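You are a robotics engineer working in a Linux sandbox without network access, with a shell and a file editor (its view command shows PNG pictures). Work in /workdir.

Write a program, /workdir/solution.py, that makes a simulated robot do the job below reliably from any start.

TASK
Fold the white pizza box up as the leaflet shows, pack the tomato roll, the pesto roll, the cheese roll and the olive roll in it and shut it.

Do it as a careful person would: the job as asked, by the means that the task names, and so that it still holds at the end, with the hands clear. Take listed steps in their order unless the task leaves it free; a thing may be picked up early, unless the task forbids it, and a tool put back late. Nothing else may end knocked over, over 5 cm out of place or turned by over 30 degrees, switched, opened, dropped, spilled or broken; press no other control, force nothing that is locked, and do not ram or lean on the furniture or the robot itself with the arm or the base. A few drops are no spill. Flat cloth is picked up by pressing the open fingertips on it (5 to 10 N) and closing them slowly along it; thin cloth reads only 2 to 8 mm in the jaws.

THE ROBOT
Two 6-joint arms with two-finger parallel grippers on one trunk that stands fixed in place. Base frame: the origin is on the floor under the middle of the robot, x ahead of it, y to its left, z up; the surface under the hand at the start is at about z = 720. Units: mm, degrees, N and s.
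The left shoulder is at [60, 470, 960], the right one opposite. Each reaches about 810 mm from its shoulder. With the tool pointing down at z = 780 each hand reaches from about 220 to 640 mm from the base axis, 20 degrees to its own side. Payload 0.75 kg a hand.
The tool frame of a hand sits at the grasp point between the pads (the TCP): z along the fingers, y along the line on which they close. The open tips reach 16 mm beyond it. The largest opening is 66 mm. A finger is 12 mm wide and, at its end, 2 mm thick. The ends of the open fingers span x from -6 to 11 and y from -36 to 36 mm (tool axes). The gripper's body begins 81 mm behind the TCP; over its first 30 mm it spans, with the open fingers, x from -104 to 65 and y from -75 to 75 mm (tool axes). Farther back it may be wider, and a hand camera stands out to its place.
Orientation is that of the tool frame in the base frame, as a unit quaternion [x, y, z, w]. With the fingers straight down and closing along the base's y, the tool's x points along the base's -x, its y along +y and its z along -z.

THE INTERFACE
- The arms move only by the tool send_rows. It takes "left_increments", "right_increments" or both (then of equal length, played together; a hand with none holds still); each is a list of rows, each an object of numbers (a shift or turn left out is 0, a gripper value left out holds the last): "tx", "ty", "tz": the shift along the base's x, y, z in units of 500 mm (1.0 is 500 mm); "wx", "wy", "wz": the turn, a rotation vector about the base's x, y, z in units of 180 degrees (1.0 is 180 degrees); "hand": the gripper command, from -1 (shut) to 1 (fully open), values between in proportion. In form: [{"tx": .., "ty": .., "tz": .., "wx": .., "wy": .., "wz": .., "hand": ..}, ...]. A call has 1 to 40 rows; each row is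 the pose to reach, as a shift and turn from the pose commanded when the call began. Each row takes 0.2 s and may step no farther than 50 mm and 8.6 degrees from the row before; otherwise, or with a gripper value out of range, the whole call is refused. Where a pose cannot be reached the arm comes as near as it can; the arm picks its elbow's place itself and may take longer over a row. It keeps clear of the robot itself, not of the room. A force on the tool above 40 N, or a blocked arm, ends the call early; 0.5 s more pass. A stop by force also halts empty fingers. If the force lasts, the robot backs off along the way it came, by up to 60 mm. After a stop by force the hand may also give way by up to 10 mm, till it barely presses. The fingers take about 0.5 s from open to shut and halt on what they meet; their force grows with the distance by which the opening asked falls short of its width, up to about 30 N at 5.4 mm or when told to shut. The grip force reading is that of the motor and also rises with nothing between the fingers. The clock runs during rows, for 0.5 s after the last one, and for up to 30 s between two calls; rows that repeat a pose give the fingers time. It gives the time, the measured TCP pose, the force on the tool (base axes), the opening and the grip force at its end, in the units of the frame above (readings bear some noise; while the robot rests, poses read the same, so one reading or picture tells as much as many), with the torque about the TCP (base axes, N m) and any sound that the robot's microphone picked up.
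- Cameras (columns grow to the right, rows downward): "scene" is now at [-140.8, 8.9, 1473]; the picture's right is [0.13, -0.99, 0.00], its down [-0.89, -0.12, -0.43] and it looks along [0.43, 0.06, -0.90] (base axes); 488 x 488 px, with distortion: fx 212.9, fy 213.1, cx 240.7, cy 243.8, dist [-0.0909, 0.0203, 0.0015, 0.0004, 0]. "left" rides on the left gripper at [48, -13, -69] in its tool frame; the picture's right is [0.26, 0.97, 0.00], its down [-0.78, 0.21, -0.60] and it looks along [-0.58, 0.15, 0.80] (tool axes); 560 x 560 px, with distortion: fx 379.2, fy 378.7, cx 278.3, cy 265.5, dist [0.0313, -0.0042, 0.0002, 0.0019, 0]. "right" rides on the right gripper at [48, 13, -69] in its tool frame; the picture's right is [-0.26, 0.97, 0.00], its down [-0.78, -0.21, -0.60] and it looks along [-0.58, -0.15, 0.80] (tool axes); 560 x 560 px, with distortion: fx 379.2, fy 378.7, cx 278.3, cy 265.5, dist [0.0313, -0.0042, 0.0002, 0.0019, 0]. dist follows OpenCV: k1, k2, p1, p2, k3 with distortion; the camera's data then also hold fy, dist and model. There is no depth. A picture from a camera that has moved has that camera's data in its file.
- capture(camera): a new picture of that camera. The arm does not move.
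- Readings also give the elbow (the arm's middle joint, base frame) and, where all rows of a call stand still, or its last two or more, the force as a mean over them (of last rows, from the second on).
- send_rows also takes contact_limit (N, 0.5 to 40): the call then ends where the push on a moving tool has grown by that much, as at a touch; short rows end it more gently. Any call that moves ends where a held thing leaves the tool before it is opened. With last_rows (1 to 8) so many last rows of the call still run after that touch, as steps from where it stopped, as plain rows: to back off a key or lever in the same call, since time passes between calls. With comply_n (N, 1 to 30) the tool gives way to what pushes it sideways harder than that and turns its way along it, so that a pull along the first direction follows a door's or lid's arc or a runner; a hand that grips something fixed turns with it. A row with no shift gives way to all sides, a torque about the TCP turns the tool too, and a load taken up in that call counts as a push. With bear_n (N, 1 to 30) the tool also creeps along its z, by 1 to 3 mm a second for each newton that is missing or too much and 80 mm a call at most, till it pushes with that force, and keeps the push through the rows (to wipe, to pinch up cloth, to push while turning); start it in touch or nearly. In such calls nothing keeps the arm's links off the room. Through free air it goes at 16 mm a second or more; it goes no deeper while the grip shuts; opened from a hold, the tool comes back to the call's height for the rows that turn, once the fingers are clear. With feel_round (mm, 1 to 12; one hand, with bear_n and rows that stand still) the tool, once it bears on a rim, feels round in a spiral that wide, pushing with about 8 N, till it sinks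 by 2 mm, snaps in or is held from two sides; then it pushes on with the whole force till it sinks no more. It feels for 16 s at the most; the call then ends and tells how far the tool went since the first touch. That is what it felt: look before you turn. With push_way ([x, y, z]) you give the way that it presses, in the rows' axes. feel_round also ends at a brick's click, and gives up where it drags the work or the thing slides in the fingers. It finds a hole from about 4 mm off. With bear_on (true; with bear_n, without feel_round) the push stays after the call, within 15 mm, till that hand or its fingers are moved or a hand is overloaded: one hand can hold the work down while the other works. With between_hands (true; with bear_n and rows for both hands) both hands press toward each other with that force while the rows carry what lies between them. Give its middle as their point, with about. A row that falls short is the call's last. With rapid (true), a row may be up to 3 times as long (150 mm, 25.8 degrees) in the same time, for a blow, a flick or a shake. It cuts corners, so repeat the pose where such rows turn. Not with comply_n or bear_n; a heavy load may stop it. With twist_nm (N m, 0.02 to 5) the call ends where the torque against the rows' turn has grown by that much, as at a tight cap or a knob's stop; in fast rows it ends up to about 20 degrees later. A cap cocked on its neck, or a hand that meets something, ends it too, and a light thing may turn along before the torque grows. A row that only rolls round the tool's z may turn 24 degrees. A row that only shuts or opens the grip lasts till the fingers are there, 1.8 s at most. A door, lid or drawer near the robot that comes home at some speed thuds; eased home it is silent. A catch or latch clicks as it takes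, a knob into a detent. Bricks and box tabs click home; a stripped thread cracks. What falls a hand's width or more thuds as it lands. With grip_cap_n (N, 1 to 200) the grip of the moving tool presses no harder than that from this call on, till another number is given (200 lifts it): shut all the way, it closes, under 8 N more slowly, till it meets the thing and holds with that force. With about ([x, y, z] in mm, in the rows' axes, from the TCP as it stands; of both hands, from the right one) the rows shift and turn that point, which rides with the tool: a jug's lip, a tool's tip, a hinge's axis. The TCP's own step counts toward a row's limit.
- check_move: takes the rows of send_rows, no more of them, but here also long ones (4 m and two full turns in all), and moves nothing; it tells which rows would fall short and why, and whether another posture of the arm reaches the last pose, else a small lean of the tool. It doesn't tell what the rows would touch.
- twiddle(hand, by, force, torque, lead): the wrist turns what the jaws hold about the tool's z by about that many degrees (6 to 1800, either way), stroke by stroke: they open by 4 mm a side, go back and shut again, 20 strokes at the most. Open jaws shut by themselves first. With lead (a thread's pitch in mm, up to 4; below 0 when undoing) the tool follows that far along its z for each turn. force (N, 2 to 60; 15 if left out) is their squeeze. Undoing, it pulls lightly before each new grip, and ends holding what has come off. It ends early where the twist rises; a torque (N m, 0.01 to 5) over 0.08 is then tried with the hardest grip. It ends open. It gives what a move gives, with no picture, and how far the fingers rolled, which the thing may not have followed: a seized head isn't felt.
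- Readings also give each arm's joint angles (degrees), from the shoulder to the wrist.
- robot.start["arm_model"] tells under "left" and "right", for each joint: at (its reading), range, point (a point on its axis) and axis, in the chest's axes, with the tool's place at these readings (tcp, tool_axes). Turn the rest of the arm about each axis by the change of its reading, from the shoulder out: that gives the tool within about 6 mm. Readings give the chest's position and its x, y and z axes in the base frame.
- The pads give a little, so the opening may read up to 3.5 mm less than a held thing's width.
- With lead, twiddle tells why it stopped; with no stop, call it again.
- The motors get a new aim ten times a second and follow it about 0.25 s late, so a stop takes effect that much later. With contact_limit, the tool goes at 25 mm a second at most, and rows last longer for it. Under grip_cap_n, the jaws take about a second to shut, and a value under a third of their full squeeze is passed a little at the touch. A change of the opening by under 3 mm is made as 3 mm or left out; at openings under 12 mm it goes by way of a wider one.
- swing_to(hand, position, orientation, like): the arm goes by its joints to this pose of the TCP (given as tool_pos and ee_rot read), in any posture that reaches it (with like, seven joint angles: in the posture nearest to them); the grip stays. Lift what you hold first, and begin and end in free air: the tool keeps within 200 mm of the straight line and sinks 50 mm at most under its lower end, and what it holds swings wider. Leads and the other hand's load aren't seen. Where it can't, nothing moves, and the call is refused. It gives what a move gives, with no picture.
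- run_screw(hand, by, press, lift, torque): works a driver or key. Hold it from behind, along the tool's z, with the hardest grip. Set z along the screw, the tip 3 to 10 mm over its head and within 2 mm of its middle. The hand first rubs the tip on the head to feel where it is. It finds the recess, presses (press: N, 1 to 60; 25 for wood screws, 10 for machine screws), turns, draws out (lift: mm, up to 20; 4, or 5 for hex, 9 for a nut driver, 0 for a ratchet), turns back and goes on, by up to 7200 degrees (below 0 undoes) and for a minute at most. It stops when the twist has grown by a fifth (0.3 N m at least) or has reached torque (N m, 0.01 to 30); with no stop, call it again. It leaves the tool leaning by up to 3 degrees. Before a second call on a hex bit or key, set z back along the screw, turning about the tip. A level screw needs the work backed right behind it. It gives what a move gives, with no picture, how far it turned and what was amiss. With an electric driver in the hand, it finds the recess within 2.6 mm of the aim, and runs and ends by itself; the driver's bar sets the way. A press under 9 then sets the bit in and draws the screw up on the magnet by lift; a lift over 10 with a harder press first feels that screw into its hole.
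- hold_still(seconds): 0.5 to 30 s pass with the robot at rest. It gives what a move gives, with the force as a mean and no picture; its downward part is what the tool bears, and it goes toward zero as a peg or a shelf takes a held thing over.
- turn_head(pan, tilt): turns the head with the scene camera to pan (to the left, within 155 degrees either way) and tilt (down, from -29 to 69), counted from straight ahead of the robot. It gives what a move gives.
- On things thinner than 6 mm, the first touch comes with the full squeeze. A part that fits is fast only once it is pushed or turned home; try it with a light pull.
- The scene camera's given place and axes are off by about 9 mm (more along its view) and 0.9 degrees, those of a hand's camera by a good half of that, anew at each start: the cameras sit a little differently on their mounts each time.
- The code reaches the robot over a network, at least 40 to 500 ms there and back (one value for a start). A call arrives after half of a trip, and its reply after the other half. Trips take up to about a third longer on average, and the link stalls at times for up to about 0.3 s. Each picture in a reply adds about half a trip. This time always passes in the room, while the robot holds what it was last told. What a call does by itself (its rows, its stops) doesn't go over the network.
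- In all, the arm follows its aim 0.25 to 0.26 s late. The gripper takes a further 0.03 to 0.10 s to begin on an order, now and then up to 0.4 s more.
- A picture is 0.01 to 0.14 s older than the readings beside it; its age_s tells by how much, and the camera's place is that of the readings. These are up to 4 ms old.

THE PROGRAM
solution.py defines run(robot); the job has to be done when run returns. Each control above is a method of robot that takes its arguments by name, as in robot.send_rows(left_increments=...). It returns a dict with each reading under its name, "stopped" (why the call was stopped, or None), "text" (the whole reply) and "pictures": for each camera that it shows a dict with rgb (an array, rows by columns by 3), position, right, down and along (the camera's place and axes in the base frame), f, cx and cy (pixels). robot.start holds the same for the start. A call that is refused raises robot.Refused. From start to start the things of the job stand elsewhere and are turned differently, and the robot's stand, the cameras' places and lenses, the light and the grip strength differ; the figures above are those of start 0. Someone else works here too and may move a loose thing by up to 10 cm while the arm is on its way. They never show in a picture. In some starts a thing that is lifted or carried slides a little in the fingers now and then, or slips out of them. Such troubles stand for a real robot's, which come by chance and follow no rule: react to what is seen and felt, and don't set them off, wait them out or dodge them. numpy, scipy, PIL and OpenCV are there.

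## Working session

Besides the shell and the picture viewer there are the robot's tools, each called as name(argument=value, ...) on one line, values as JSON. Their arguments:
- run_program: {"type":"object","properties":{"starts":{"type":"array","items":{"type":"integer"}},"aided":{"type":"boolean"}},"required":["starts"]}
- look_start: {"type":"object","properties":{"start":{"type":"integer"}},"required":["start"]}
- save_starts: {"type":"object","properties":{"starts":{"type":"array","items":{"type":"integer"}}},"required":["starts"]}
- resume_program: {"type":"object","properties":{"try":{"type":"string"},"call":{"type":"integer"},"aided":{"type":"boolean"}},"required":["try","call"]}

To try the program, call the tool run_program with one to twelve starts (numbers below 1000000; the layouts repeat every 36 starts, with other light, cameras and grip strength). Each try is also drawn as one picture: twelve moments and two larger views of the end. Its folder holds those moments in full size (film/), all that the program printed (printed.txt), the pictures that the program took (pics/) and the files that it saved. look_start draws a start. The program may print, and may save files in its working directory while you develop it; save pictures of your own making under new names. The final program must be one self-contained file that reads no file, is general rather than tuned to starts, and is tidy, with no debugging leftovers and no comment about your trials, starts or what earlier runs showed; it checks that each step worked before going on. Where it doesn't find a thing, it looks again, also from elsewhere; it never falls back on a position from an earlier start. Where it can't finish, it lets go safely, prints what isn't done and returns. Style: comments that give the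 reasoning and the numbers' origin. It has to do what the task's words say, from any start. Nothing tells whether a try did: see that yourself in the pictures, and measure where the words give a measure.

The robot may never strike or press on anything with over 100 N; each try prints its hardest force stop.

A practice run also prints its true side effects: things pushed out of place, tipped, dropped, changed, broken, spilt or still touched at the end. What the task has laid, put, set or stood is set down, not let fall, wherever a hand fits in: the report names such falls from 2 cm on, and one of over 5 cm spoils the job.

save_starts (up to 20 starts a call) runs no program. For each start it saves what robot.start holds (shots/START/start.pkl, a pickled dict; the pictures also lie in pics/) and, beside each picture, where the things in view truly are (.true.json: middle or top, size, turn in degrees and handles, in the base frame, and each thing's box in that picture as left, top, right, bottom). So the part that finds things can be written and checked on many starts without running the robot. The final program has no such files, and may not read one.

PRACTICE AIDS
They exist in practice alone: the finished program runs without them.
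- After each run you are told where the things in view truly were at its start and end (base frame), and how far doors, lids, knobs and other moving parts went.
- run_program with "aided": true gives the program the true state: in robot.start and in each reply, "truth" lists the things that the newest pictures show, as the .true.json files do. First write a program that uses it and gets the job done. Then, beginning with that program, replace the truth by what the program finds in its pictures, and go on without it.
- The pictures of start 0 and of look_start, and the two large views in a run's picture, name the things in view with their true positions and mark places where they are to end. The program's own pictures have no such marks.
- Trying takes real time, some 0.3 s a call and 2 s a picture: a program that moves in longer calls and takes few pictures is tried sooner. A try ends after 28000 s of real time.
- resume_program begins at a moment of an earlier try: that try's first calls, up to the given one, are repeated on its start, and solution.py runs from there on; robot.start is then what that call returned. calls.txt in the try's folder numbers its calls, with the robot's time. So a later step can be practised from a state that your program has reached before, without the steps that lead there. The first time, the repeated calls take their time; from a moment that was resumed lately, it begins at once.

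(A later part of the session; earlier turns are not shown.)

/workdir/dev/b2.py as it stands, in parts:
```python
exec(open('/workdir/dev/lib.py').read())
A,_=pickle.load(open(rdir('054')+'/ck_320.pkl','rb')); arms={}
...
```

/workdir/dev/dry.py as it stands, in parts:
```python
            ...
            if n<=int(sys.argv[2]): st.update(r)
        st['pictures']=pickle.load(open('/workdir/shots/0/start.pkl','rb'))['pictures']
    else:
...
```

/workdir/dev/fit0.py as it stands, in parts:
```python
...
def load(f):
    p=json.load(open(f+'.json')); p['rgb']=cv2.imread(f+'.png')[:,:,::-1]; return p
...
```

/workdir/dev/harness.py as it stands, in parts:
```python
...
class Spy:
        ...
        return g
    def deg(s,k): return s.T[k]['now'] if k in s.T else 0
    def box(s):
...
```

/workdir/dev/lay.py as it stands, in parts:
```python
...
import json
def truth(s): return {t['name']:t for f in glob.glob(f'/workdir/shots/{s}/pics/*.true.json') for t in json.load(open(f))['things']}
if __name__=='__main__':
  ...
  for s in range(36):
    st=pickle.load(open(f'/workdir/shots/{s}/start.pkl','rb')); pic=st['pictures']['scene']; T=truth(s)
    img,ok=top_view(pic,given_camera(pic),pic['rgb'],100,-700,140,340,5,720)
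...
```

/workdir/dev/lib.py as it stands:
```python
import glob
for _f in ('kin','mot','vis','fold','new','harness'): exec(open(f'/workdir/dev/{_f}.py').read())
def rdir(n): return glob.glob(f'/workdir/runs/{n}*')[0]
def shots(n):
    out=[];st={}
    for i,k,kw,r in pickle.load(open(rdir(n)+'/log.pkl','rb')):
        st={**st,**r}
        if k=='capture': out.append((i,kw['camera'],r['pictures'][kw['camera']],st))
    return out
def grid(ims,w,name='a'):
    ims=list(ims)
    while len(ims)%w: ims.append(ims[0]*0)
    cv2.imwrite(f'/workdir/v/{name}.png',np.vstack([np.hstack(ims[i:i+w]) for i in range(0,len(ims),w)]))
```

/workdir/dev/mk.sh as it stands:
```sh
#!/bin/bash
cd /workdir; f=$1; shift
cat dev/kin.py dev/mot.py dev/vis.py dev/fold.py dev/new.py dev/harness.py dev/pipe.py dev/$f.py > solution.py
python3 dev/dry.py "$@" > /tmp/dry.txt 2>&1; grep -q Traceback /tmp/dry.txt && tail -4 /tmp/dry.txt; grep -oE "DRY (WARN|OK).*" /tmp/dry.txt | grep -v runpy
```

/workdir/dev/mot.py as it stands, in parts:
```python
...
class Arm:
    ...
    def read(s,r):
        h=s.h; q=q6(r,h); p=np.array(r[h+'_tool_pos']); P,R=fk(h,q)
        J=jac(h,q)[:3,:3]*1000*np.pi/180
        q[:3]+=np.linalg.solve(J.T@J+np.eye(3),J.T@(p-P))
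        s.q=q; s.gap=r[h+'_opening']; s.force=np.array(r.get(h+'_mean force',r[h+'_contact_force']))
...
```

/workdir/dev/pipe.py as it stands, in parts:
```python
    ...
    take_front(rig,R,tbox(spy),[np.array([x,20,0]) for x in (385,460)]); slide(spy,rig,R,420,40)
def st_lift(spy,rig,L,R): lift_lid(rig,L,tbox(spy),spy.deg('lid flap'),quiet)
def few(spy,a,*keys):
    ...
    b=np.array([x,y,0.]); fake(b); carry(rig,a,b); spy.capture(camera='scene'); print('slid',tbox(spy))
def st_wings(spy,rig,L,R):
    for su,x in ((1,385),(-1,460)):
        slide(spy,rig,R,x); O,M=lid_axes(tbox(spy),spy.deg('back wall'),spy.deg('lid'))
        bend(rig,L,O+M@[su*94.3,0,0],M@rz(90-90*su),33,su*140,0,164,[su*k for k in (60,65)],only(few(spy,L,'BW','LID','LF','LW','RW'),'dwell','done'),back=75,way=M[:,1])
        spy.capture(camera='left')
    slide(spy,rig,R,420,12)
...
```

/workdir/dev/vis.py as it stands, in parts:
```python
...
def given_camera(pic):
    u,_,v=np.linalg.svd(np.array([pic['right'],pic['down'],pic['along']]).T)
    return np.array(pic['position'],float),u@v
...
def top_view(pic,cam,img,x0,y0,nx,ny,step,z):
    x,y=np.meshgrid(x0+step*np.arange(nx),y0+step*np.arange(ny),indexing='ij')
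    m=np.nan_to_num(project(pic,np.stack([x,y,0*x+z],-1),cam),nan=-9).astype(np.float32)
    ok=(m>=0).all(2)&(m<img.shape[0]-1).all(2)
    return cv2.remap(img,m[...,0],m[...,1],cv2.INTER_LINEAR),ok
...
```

```bash
cd /workdir; grep -E "^  File|^slid|^==" /tmp/dry.txt | cut -c1-120
```

```text
slid [420.  40.   0.]
== st_flapnip box [426.0, 75.0, 722.0] y0 t0 LBE88 LS89 RS89 WT87 IW92 FW89 RFE90
== st_lift box [426.0, 75.0, 722.0] y0 t0 LBE88 LS89 RS89 WT87 IW92 FW89 RFE90
slid [385.  20.   0.]
  File "/workdir/dev/dry.py", line 42, in <module>
  File "/workdir/solution.py", line 762, in run
  File "/workdir/solution.py", line 686, in stages
  File "/workdir/solution.py", line 746, in st_wings
  File "/workdir/solution.py", line 524, in bend
  File "/workdir/solution.py", line 321, in choose
```

```bash
cd /workdir; sed -i "s/def deg(s,k): return s.T\[k\]\['now'\] if k in s.T else 0/def deg(s,k): return s.pretend[k] if k in s.__dict__.get('pretend',{}) else s.T[k]['now'] if k in s.T else 0\n    def assume(s,k,v):\n        if os.getcwd()=='\/tmp\/dry': s.__dict__.setdefault('pretend',{})[k]=v/" dev/harness.py; sed -i "s/lift_lid(rig,L,tbox(spy),spy.deg('lid flap'),quiet)/&; spy.assume('back wall',34)/" dev/pipe.py; dev/mk.sh e23 053 289; grep -o "^(.*) " /tmp/dry.txt | cut -c1-12
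```

```text
DRY OK 150 calls 259 s
(1, 65) 
(-1, -65) 
(-1, 0) 
(0, 25, 24) 
(-10, 15, 10
(0, 10, 11) 
(0, 0, 15) 
```

resume_program(try="053_start35", call=289, aided=true)

```text
start 35: the program crashed; ended at 724 s after 30 calls; force stops 1, the hardest at 40 N; side effects: pizza box front is still touched; pizza box inner is still touched; picture: runs/059_start35/film.png
truly, at the start (base frame, mm): white pizza box middle [417.0, 109.0, 721.0], turned 4.0 degrees; tomato roll middle [300.0, -289.0, 742.0], turned 177.0 degrees; white pizza box inside top [417.0, 111.0, 723.0], turned 4.0 degrees; pesto roll middle [390.0, -294.0, 742.0], turned -103.0 degrees; cheese roll middle [306.0, -193.0, 742.0], turned -23.0 degrees; olive roll middle [396.0, -198.0, 742.0], turned 57.0 degrees; white pizza box left side middle [293.0, 100.0, 721.0], turned to 0.0 degrees (shut 90.0, open 0.0); white pizza box left front ear middle [302.0, -19.0, 721.0], turned to -0.0 degrees (shut 90.0, open 0.0); white pizza box front wall middle [426.0, -10.0, 721.0], turned to -0.0 degrees (shut 90.0, open 0.0); white pizza box wall top middle [428.0, -39.0, 721.0], turned to -0.0 degrees (shut 90.0, open 0.0); white pizza box inner wall middle [430.0, -67.0, 721.0], turned to -0.0 degrees (shut 90.0, open 0.0); white pizza box left back ear middle [284.0, 219.0, 721.0], turned to 0.0 degrees (shut 90.0, open 0.0); white pizza box back wall middle [409.0, 229.0, 721.0], turned to -0.0 degrees (shut 90.0, open 0.0); serving board middle [348.0, -243.0, 726.0], turned 177.0 degrees; white pizza box right side middle [542.0, 119.0, 721.0], turned to 0.0 degrees (shut 90.0, open 0.0); white pizza box right front ear middle [550.0, -1.0, 721.0], turned to -0.0 degrees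 (shut 90.0, open 0.0)
truly, at the end (base frame, mm): white pizza box middle [394.0, 20.0, 722.0], turned 0.0 degrees; tomato roll middle [300.0, -289.0, 742.0], turned 177.0 degrees; white pizza box inside top [394.0, 22.0, 723.0], turned 0.0 degrees; pesto roll middle [390.0, -294.0, 742.0], turned -103.0 degrees; cheese roll middle [306.0, -193.0, 742.0], turned -23.0 degrees; olive roll middle [396.0, -198.0, 742.0], turned 57.0 degrees; white pizza box wall top middle [394.0, -71.0, 773.0], turned to 86.9 degrees (shut 90.0, open 0.0); white pizza box inner wall middle [394.0, -68.0, 748.0], turned to 93.6 degrees (shut 90.0, open 0.0); white pizza box front wall middle [394.0, -74.0, 748.0], turned to 89.5 degrees (shut 90.0, open 0.0); white pizza box lid flap middle [395.0, 317.0, 866.0], turned to 19.8 degrees (shut 90.0, open 0.0); white pizza box left side middle [295.0, 20.0, 747.0], turned to 89.1 degrees (shut 90.0, open 0.0); white pizza box right side middle [493.0, 20.0, 748.0], turned to 89.1 degrees (shut 90.0, open 0.0); white pizza box lid middle [394.0, 230.0, 800.0], turned to -0.9 degrees (shut 90.0, open 0.0); serving board middle [348.0, -243.0, 726.0], turned 177.0 degrees; white pizza box right lid wing middle [509.0, 233.0, 802.0], turned to 0.1 degrees (shut 90.0, open 0.0); white pizza box left back ear middle [323.0, 111.0, 748.0], turned to 89.8 degrees (shut 90.0, open 0.0)
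truly, parts that move: white pizza box left side turns from 90 (shut) to 0 (open) degrees: 0 at the start, 0 to 89.1 on the way, 89.1 at the end; white pizza box left front ear turns from 90 (shut) to 0 (open) degrees: -0 at the start, -0 to -0 on the way, -0 at the end; white pizza box front wall turns from 90 (shut) to 0 (open) degrees: -0 at the start, -0 to 90.5 on the way, 89.5 at the end; white pizza box wall top turns from 90 (shut) to 0 (open) degrees: -0 at the start, -0 to 87.2 on the way, 86.9 at the end; white pizza box inner wall turns from 90 (shut) to 0 (open) degrees: -0 at the start, -0 to 93.6 on the way, 93.6 at the end; white pizza box left back ear turns from 90 (shut) to 0 (open) degrees: 0 at the start, 0 to 89.8 on the way, 89.8 at the end; white pizza box back wall turns from 90 (shut) to 0 (open) degrees: -0 at the start, -0 to 90.2 on the way, 90.2 at the end; white pizza box right side turns from 90 (shut) to 0 (open) degrees: 0 at the start, 0 to 89.1 on the way, 89.1 at the end
STOPPED stopped in row 2 (left hand): the force on the tool passed its limit at 40 
303 done 18° g54.3 S0 [38.7, 0.5, 101.9] F[ 1.  2. -9.] [427.0, 74.0] 
slid [422.   40.5  -0.2]
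== st_flapnip box [429.0, 40.0, 722.0] y0 t0 WT87 IW93 FW90 LF18 LS89 RS89 LBE88 RBE89
checkpoint 308
== st_lift box [430.0, 39.0, 722.0] y0 t0 WT87 IW94 FW90 LF20 LS89 RS89 LID2 LBE90
checkpoint 317
slid [387.   20.5   0. ]
Traceback (most recent call last):
  File "solution.py", line 764, in run
    def run(robot): stages(robot,'053',289,st_flapnip,st_lift,st_wings,st_flap,st_pack,st_shut)
                    ~~~~~~^^^^^^^^^^^^^^^^^^^^^^^^^^^^^^^^^^^^^^^^^^^^^^^^^^^^^^^^^^^^^^^^^^^^^
  File "solution.py", line 688, in stages
    for f in steps: f(spy,rig,L,R); print('==',f.__name__,spy.state()); checkpoint(b,rig)
                    ~^^^^^^^^^^^^^
  File "solution.py", line 748, in st_wings
    bend(rig,L,O+M@[su*94.3,0,0],M@rz(90-90*su),33,su*140,0,164,[su*k for k in (60,65)],only(few(spy,L,'BW','LID','LF','LW','RW'),'dwell','done'),back=75,way=M[:,1])
    ~~~~^^^^^^^^^^^^^^^^^^^^^^^^^^^^^^^^^^^^^^^^^^^^^^^^^^^^^^^^^^^^^^^^^^^^^^^^^^^^^^^^^^^^^^^^^^^^^^^^^^^^^^^^^^^^^^^^^^^^^^^^^^^^^^^^^^^^^^^^^^^^^^^^^^^^^^^^^^^^^
  File "solution.py", line 524, in bend
    o=choose(a,[(s,aim) for s in (1,-1) for aim in aims],lambda o:[away(pose(o,t0))]+[pose(o,t) for t in np.linspace(t0,goal,12)]+[away(pose(o,rest))],lambda o:3*aims.index(o[1])); print(o,end=' ')
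  File "solution.py", line 321, in choose
    if strain(a,poses_of(best))==np.inf: raise RuntimeError('out of reach')
                                         ^^^^^^^^^^^^^^^^^^^^^^^^^^^^^^^^^^
RuntimeError: out of reach
```

```bash
cd /workdir; python3 - <<'E'
import pickle,glob
for n,k,kw,r in pickle.load(open(glob.glob('/workdir/runs/059*')[0]+'/log.pkl','rb')):
    if 293<=n<=301: print(n,k,r.get('left_contact_force'),r.get('left_opening'),(r['stopped'] or '')[:150])
E
cat >> dev/harness.py <<'E'
def back_angle(spy):
    if 'back wall' in spy.now or 'lid' not in spy.now or 'pretend' in spy.__dict__: return spy.deg('back wall')
    z=spy.T['lid']['centre'][2]-721.5; l=spy.deg('lid'); k=np.arange(0,90,.25)
    return k[abs(51*np.sin(np.radians(k))+89*np.sin(np.radians(k+l))-z).argmin()]
E
sed -i "s/spy.deg('back wall')/back_angle(spy)/g" dev/pipe.py; echo "def run(robot): stages(robot,'059',317,st_wings,st_flap,st_pack,st_shut)" > dev/e23.py; sed -i "s/^def st_wings(spy,rig,L,R):/&\n    spy.assume('back wall',34)/" dev/pipe.py;  dev/mk.sh e23 059 317
```

```text
293 send_rows [6.1, -0.8, 5.5] 55.9 
294 send_rows [7.6, -0.4, 14.6] 55.9 
295 send_rows [11.4, -0.7, 24.6] 55.5 
296 send_rows [8.9, -1.7, 24.3] 55.5 
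297 send_rows [-13.1, 2.6, 21.3] 55.9 
298 send_rows [-4.1, 3.8, 21.5] 46.4 
299 send_rows [-14.4, 9.8, 23.8] 45.2 
300 send_rows [-16.8, 15.5, 28.6] 42.6 
301 hold_still [-17.1, 14.9, 28.5] 42.6 
DRY OK 109 calls 193 s
```

resume_program(try="059_start35", call=317, aided=true)

```text
start 35: the program ran to its end; ended at 981 s after 109 calls; force stops 1, the hardest at 40 N; side effects: none; picture: runs/060_start35/film.png
truly, at the start (base frame, mm): white pizza box middle [417.0, 109.0, 721.0], turned 4.0 degrees; tomato roll middle [300.0, -289.0, 742.0], turned 177.0 degrees; white pizza box inside top [417.0, 111.0, 723.0], turned 4.0 degrees; pesto roll middle [390.0, -294.0, 742.0], turned -103.0 degrees; cheese roll middle [306.0, -193.0, 742.0], turned -23.0 degrees; olive roll middle [396.0, -198.0, 742.0], turned 57.0 degrees; white pizza box left side middle [293.0, 100.0, 721.0], turned to 0.0 degrees (shut 90.0, open 0.0); white pizza box left front ear middle [302.0, -19.0, 721.0], turned to -0.0 degrees (shut 90.0, open 0.0); white pizza box front wall middle [426.0, -10.0, 721.0], turned to -0.0 degrees (shut 90.0, open 0.0); white pizza box wall top middle [428.0, -39.0, 721.0], turned to -0.0 degrees (shut 90.0, open 0.0); white pizza box inner wall middle [430.0, -67.0, 721.0], turned to -0.0 degrees (shut 90.0, open 0.0); white pizza box left back ear middle [284.0, 219.0, 721.0], turned to 0.0 degrees (shut 90.0, open 0.0); white pizza box back wall middle [409.0, 229.0, 721.0], turned to -0.0 degrees (shut 90.0, open 0.0); serving board middle [348.0, -243.0, 726.0], turned 177.0 degrees; white pizza box right side middle [542.0, 119.0, 721.0], turned to 0.0 degrees (shut 90.0, open 0.0); white pizza box right front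 ear middle [550.0, -1.0, 721.0], turned to -0.0 degrees (shut 90.0, open 0.0)
truly, at the end (base frame, mm): serving board middle [348.0, -243.0, 726.0], turned 177.0 degrees; teal gym shorts middle [659.0, -324.0, 754.0], its own corners (two of the hem, then the upper outer ends) [[613.0, -314.0, 721.0], [622.0, -443.0, 721.0], [726.0, -443.0, 725.0], [752.0, -294.0, 722.0]], the middle of its top edge [679.0, -400.0, 721.0], 18% lying open; white pizza box wall top middle [428.0, -80.0, 773.0], turned to 86.0 degrees (shut 90.0, open 0.0); white pizza box lid flap middle [428.0, -73.0, 745.0], turned to 88.5 degrees (shut 90.0, open 0.0); white pizza box lid middle [429.0, 15.0, 769.0], turned to 91.8 degrees (shut 90.0, open 0.0); white pizza box left side middle [329.0, 11.0, 747.0], turned to 89.4 degrees (shut 90.0, open 0.0)
truly, parts that move: white pizza box left side turns from 90 (shut) to 0 (open) degrees: 0 at the start, 0 to 89.4 on the way, 89.4 at the end; white pizza box left front ear turns from 90 (shut) to 0 (open) degrees: -0 at the start, -0 to -0 on the way, -0 at the end; white pizza box front wall turns from 90 (shut) to 0 (open) degrees: -0 at the start, -0 to 90.5 on the way, 89.5 at the end; white pizza box wall top turns from 90 (shut) to 0 (open) degrees: -0 at the start, -0 to 87.2 on the way, 86 at the end; white pizza box inner wall turns from 90 (shut) to 0 (open) degrees: -0 at the start, -0 to 93.7 on the way, 93.2 at the end; white pizza box left back ear turns from 90 (shut) to 0 (open) degrees: 0 at the start, 0 to 90.1 on the way, 89.9 at the end; white pizza box back wall turns from 90 (shut) to 0 (open) degrees: -0 at the start, -0 to 90.5 on the way, 90.4 at the end; white pizza box right side turns from 90 (shut) to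 0 (open) degrees: 0 at the start, 0 to 89.4 on the way, 89.4 at the end
slid [387.   20.5   0. ]
(1, 65) 325 dwell g4 [ 2.  4. -1.] BW0? LID-6 LF-21 LW0 RW151 [394.0, 21.0]
328 done g24 [ 0. -1.  1.] BW0? LID-1 LF1 LW0? RW88 [394.0, 20.0]
slid [463.   21.5   0. ]
(-1, -65) 336 dwell g5 [-2.  2. -1.] BW34 LID-7 LF-22 LW150 RW88 [472.0, 20.0]
339 done g24 [-1. -2. -1.] BW34? LID-0 LF0 LW87 RW88? [471.0, 20.0]
slid [421.   12.5   0. ]
== st_wings box [428.0, 12.0, 722.0] y0 t0 WT87 IW94 FW90 LS89 RS89 LW87 LID-1 LBE90
checkpoint 342
(-1, 0) 347 dwell g2 [-0. -0.  1.] BW33 LID1 LF129 LW87 RW88 [428.0, 12.0]
350 done g24 [ 0. -0.  0.] BW33? LID-1 LF76 LW87 RW88 [428.0, 12.0]
== st_flap box [428.0, 12.0, 722.0] y0 t1 WT87 IW94 FW90 LF76 LID-1 LS89 RS89 RW88 LW87
checkpoint 352
[421.   12.5   0. ]
(0, 25, 24) at g66 S0.0 [ 1. -1. -1.]  grip g47 S1.5   lifted g46 S2.5   down g46 S2.5 [0. 1. 1.]  done g62 S0.1  [469.0, 54.0, 733.0]
(-10, 15, 10) at g66 S0.0 [-3. -3. -2.]  grip g47 S2.8   lifted g47 S2.1   down g47 S2.0 [1. 2. 1.]  done g62 S0.1  [390.0, 55.0, 733.0]
(0, 10, 11) at g66 S0.1 [-2. -3. -2.]  grip g48 S1.9   lifted g46 S1.5   down g46 S2.2 [ 0.  2. -0.]  done g62 S0.0  [469.0, -15.0, 733.0]
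(0, 0, 15) at g65 S0.0 [-0. -3. -2.]  grip g47 S2.6   lifted g47 S2.1   down g47 S2.0 [ 1.  1. -0.]  done g62 S0.2  [388.0, -18.0, 733.0]
== st_pack box [428.0, 12.0, 721.0] y0 t0 WT86 LS89 IW93 FW89 LBE90 LF76 RS89 BW34 RBE90 LID-1
checkpoint 397
405 under g0 [-2. -1.  0.] BW34? LID-1 LF76 LW87 RW88 [428.0, 12.0]
406 t62 g0 [1. 1. 0.] BW34? LID2 LF76 LW87 RW88 [428.0, 12.0]
407 t96 g0 [ 0.  1. -1.] BW90 LID6 LF76 LW87 RW88 [428.0, 12.0]
408 t120 g40 [2. 0. 3.] BW90 LID28 LF76 LW87 RW88 [428.0, 12.0]
409 t155 g62 [ 2. -2.  3.] BW90 LID62 LF76 LW87 RW88 [428.0, 12.0]
411 t161 g59 [ 2. -1.  3.] BW90 LID68 LF76 LW87 RW88 [428.0, 11.0]
412 horn g59 [ 2. -1.  3.] BW90 LID68 LF107 LW87 RW88 [429.0, 11.0]
413 t167 g59 [ 2. -0.  3.] BW90 LID73 LF105 LW87 RW88 [429.0, 11.0]
414 t171 g56 [ 2. -1.  2.] BW89 LID79 LF103 LW88 RW88 [429.0, 11.0]
416 t180 g56 [ 2. -1.  3.] BW90 LID86 LF94 LW88? RW88 [429.0, 11.0]
419 press g56 [ 0. -1.  0.] BW90 LID92 LF88 LW88? RW88 [429.0, 11.0]
420 dwell g56 [ 0. -1.  0.] BW90 LID92 LF88 LW88? RW88 [429.0, 11.0]
421 left off g56 [-0. -1.  0.] BW90 LID92 LF88 LW88 RW88 [429.0, 11.0]
422 free g56 [-0. -1.  0.] BW90 LID92 LF88 LW88 RW88 [429.0, 11.0]
423 later g56 [-0. -1.  0.] BW90 LID92 LF88 LW88 RW88 [429.0, 11.0]
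== st_shut box [429.0, 11.0, 721.0] y0 t0 BW90 WT86 RBE90 FW90 IW93 LF88 LID92 LS89
checkpoint 426
```

```bash
cd /workdir; grep -n "STOPPED" runs/060*/printed.txt; python3 - <<'E'
import pickle,glob,cv2
for n,k,kw,r in pickle.load(open(glob.glob('/workdir/runs/060*')[0]+'/log.pkl','rb')):
    if r['stopped'] or 'heard' in r['text']: print(n,k,r['stopped'],[l for l in r['text'].split('\n') if 'heard' in l])
im=cv2.imread(glob.glob('/workdir/runs/060*')[0]+'/film.png'); cv2.imwrite('/workdir/v/a.png',im[600:])
E
```

```text
(no output)
```

View /workdir/v/a.png

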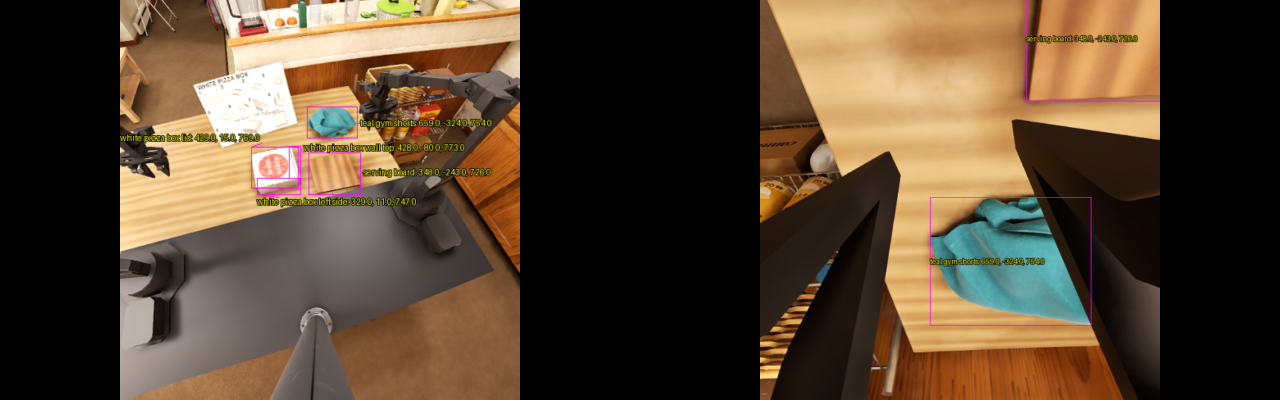

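```bash
cd /workdir; cat > dev/b3.py <<'E'
exec(open('/workdir/dev/lib.py').read())
import json
ims=[]
for s in (0,3,7,12,18,21,26,31):
    st=pickle.load(open(f'shots/{s}/start.pkl','rb')); p=st['pictures']['scene']
    im,ok=top_view(p,given_camera(p),p['rgb'],180,-650,320,640,2.2,725); ims.append(im[::-1,::-1,::-1].copy()); cv2.putText(ims[-1],str(s),(5,20),0,.7,(0,255,0),2)
grid(ims,2)
for s in range(36):
    T={t['name']:t for f in glob.glob(f'shots/{s}/pics/*.true.json') for t in json.load(open(f))['things']}
    b=T['serving board']; x=T['white pizza box']; sh=T.get('teal gym shorts'); rolls=np.array([T[k]['centre'] for k in T if k.endswith('roll')])
    print(s,x['centre'][:2],round(x['yaw']),b['centre'][:2],round(b['yaw'])%90,(rolls.mean(0)-b['centre'])[:2].round(),sh and sh['centre'][:2],sh and [round(k) for k in sh.get('size',[])][:2],end=' | ' if s%2==0 else '\n')
E
python3 dev/b3.py | sed 's/\.0//g'
```

```text
Traceback (most recent call last):
  File "/workdir/dev/b3.py", line 10, in <module>
    b=T['serving board']; x=T['white pizza box']; sh=T.get('teal gym shorts'); rolls=np.array([T[k]['centre'] for k in T if k.endswith('roll')])
      ~^^^^^^^^^^^^^^^^^
KeyError: 'serving board'
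```

View /workdir/v/a.png

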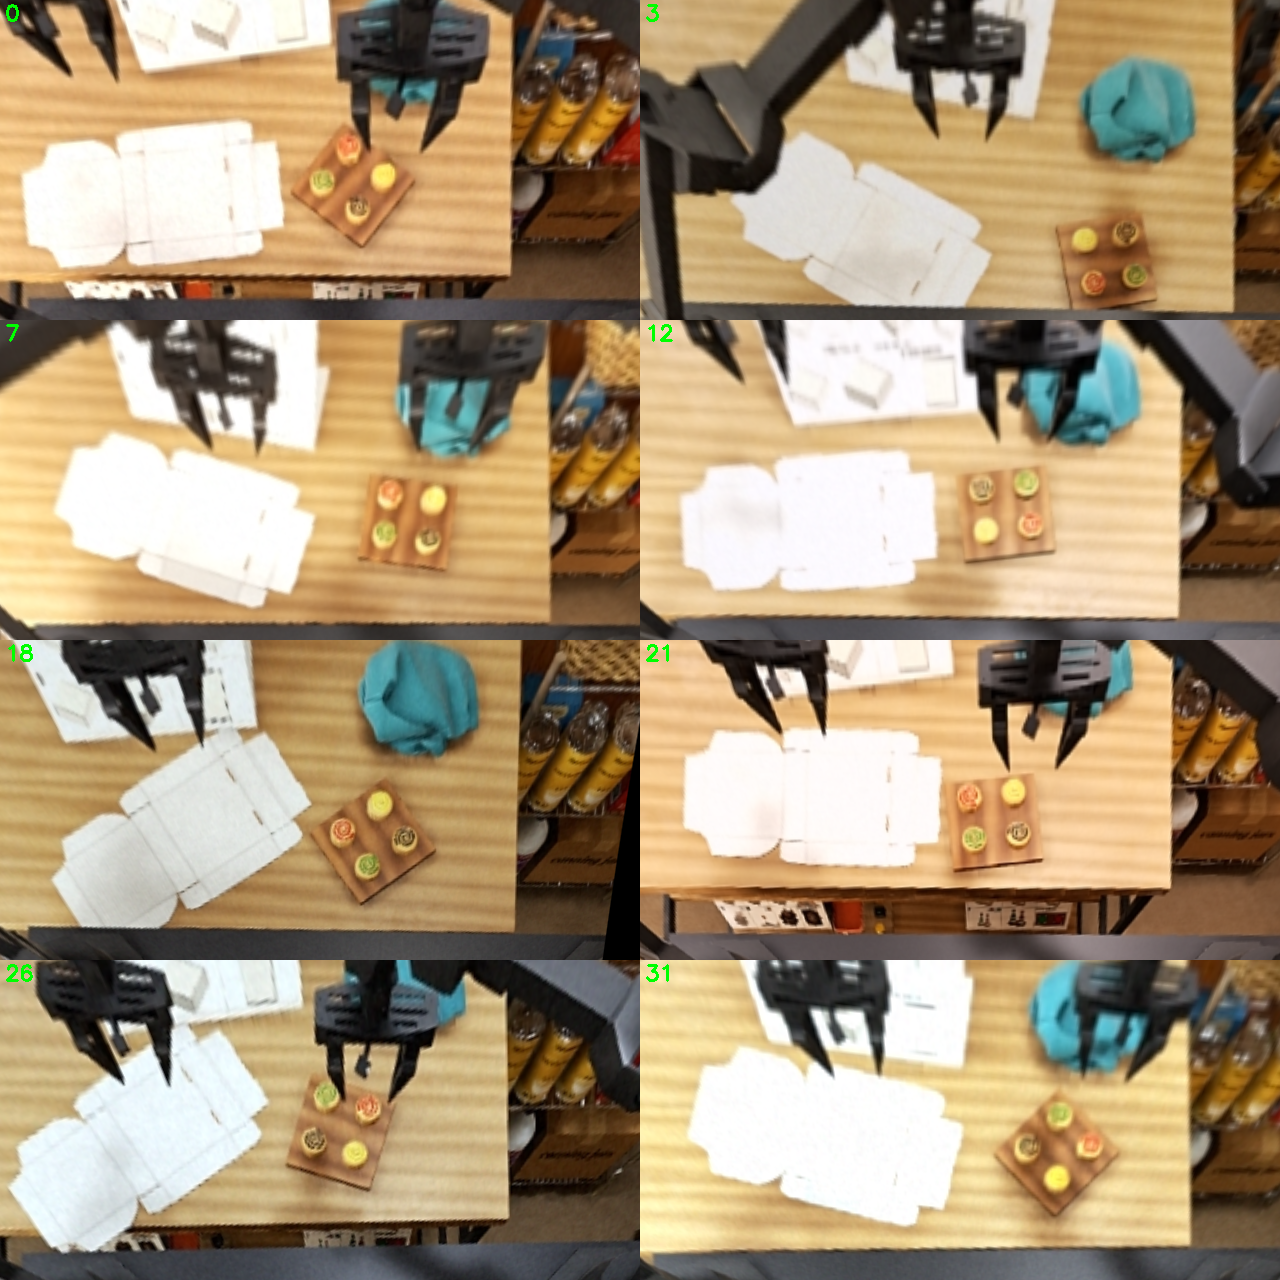

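```bash
cd /workdir; cat > dev/b3.py <<'E'
exec(open('/workdir/dev/lib.py').read())
import json
for s in range(36):
    T={t['name']:t for f in glob.glob(f'shots/{s}/pics/*.true.json') for t in json.load(open(f))['things']}
    b=T.get('serving board'); x=T['white pizza box']; sh=T.get('teal gym shorts'); rolls=np.array([T[k]['centre'] for k in T if k.endswith('roll')])
    print(s,x['centre'][:2],round(x['yaw']),rolls.mean(0)[:2].round(),b and ((rolls.mean(0)-b['centre'])[:2].round(),round(b['yaw'])%90),sh and sh['centre'][:2],end=' | ' if s%2==0 else '\n')
ims=[]
for run,ns in (('060',None),('052',None),('046',None),('056',None)):
    for i,c,p,st in shots(run):
        if c!='scene':
            im=p['rgb'][:,:,::-1].copy()
            if p['down'][2]>0: im=cv2.rotate(im,cv2.ROTATE_180)
            cv2.putText(im,f'{run}/{i}{c[0]}',(3,20),0,.7,(0,255,0),2); ims.append(im)
st=pickle.load(open('shots/0/start.pkl','rb')); ims.append(st['pictures']['right']['rgb'][::-1,::-1,::-1].copy())
print(len(ims)); grid([ims[i] for i in (1,3,4,-1)],2)
E
python3 dev/b3.py | sed 's/\.0//g; s/array//g'
```

```text
0 [465, 350] 6 [478. -13.] None None | 1 [388, 190] 5 [ 385. -211.] (([-0.,  0.]), 4) None
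2 [366, 168] -3 [ 335. -228.] (([ 0., -0.]), 31) [659, -324] | 3 [356, 199] -27 [ 330. -276.] (([0., 0.]), 11) [659, -324]
4 [400, 264] -30 [450. -78.] (([0., 0.]), 68) None | 5 [475, 231] -15 [ 498. -135.] (([0., 0.]), 39) None
6 [422, 221] 16 [ 311. -137.] (([0., 0.]), 3) None | 7 [449, 289] -18 [ 458. -140.] (([ 0., -0.]), 82) None
8 [421, 351] -11 [461. -86.] (([-0., -0.]), 83) None | 9 [447, 220] -1 [ 365. -170.] (([ 0., -0.]), 5) [709, -274]
10 [367, 192] 19 [ 406. -142.] (([0., 0.]), 78) None | 11 [351, 229] -4 [ 419. -140.] (([0., 0.]), 21) None
12 [446, 328] 4 [459. -30.] (([-0.,  0.]), 7) None | 13 [471, 300] -10 [351. -64.] (([ 0., -0.]), 88) None
14 [457, 262] -20 [ 454. -134.] (([0., 0.]), 0) None | 15 [415, 216] -30 [ 402. -136.] (([-0.,  0.]), 4) None
16 [413, 190] 13 [ 452. -218.] (([-0.,  0.]), 46) None | 17 [451, 351] 2 [ 463. -124.] (([ 0., -0.]), 45) None
18 [471, 305] 34 [422. -50.] None None | 19 [538, 346] 5 [497. -52.] (([ 0., -0.]), 12) None
20 [503, 340] 16 [464. -56.] (([0., 0.]), 58) None | 21 [533, 305] -2 [475. -17.] (([0., 0.]), 7) None
22 [455, 323] 21 [399. -76.] (([ 0., -0.]), 38) None | 23 [414, 229] 32 [ 401. -164.] (([-0.,  0.]), 56) None
24 [424, 176] 15 [ 448. -172.] (([0., 0.]), 8) [709, -224] | 25 [400, 237] 20 [ 472. -101.] (([0., 0.]), 10) None
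26 [510, 374] 34 [473.   1.] (([-0.,  0.]), 72) None | 27 [410, 193] -12 [ 385. -122.] (([ 0., -0.]), 3) None
28 [397, 267] 23 [ 427. -136.] (([ 0., -0.]), 50) None | 29 [485, 336] -21 [ 511. -103.] (([-0., -0.]), 58) None
30 [443, 258] -17 [ 464. -119.] None None | 31 [459, 252] -14 [ 435. -170.] (([-0.,  0.]), 44) None
32 [468, 300] -4 [ 387. -101.] (([-0., -0.]), 32) None | 33 [450, 226] -24 [ 487. -163.] (([0., 0.]), 56) None
34 [529, 293] 11 [513. -92.] (([ 0., -0.]), 45) None | 35 [417, 109] 4 [ 348. -244.] (([ 0., -0.]), 87) None
7
```

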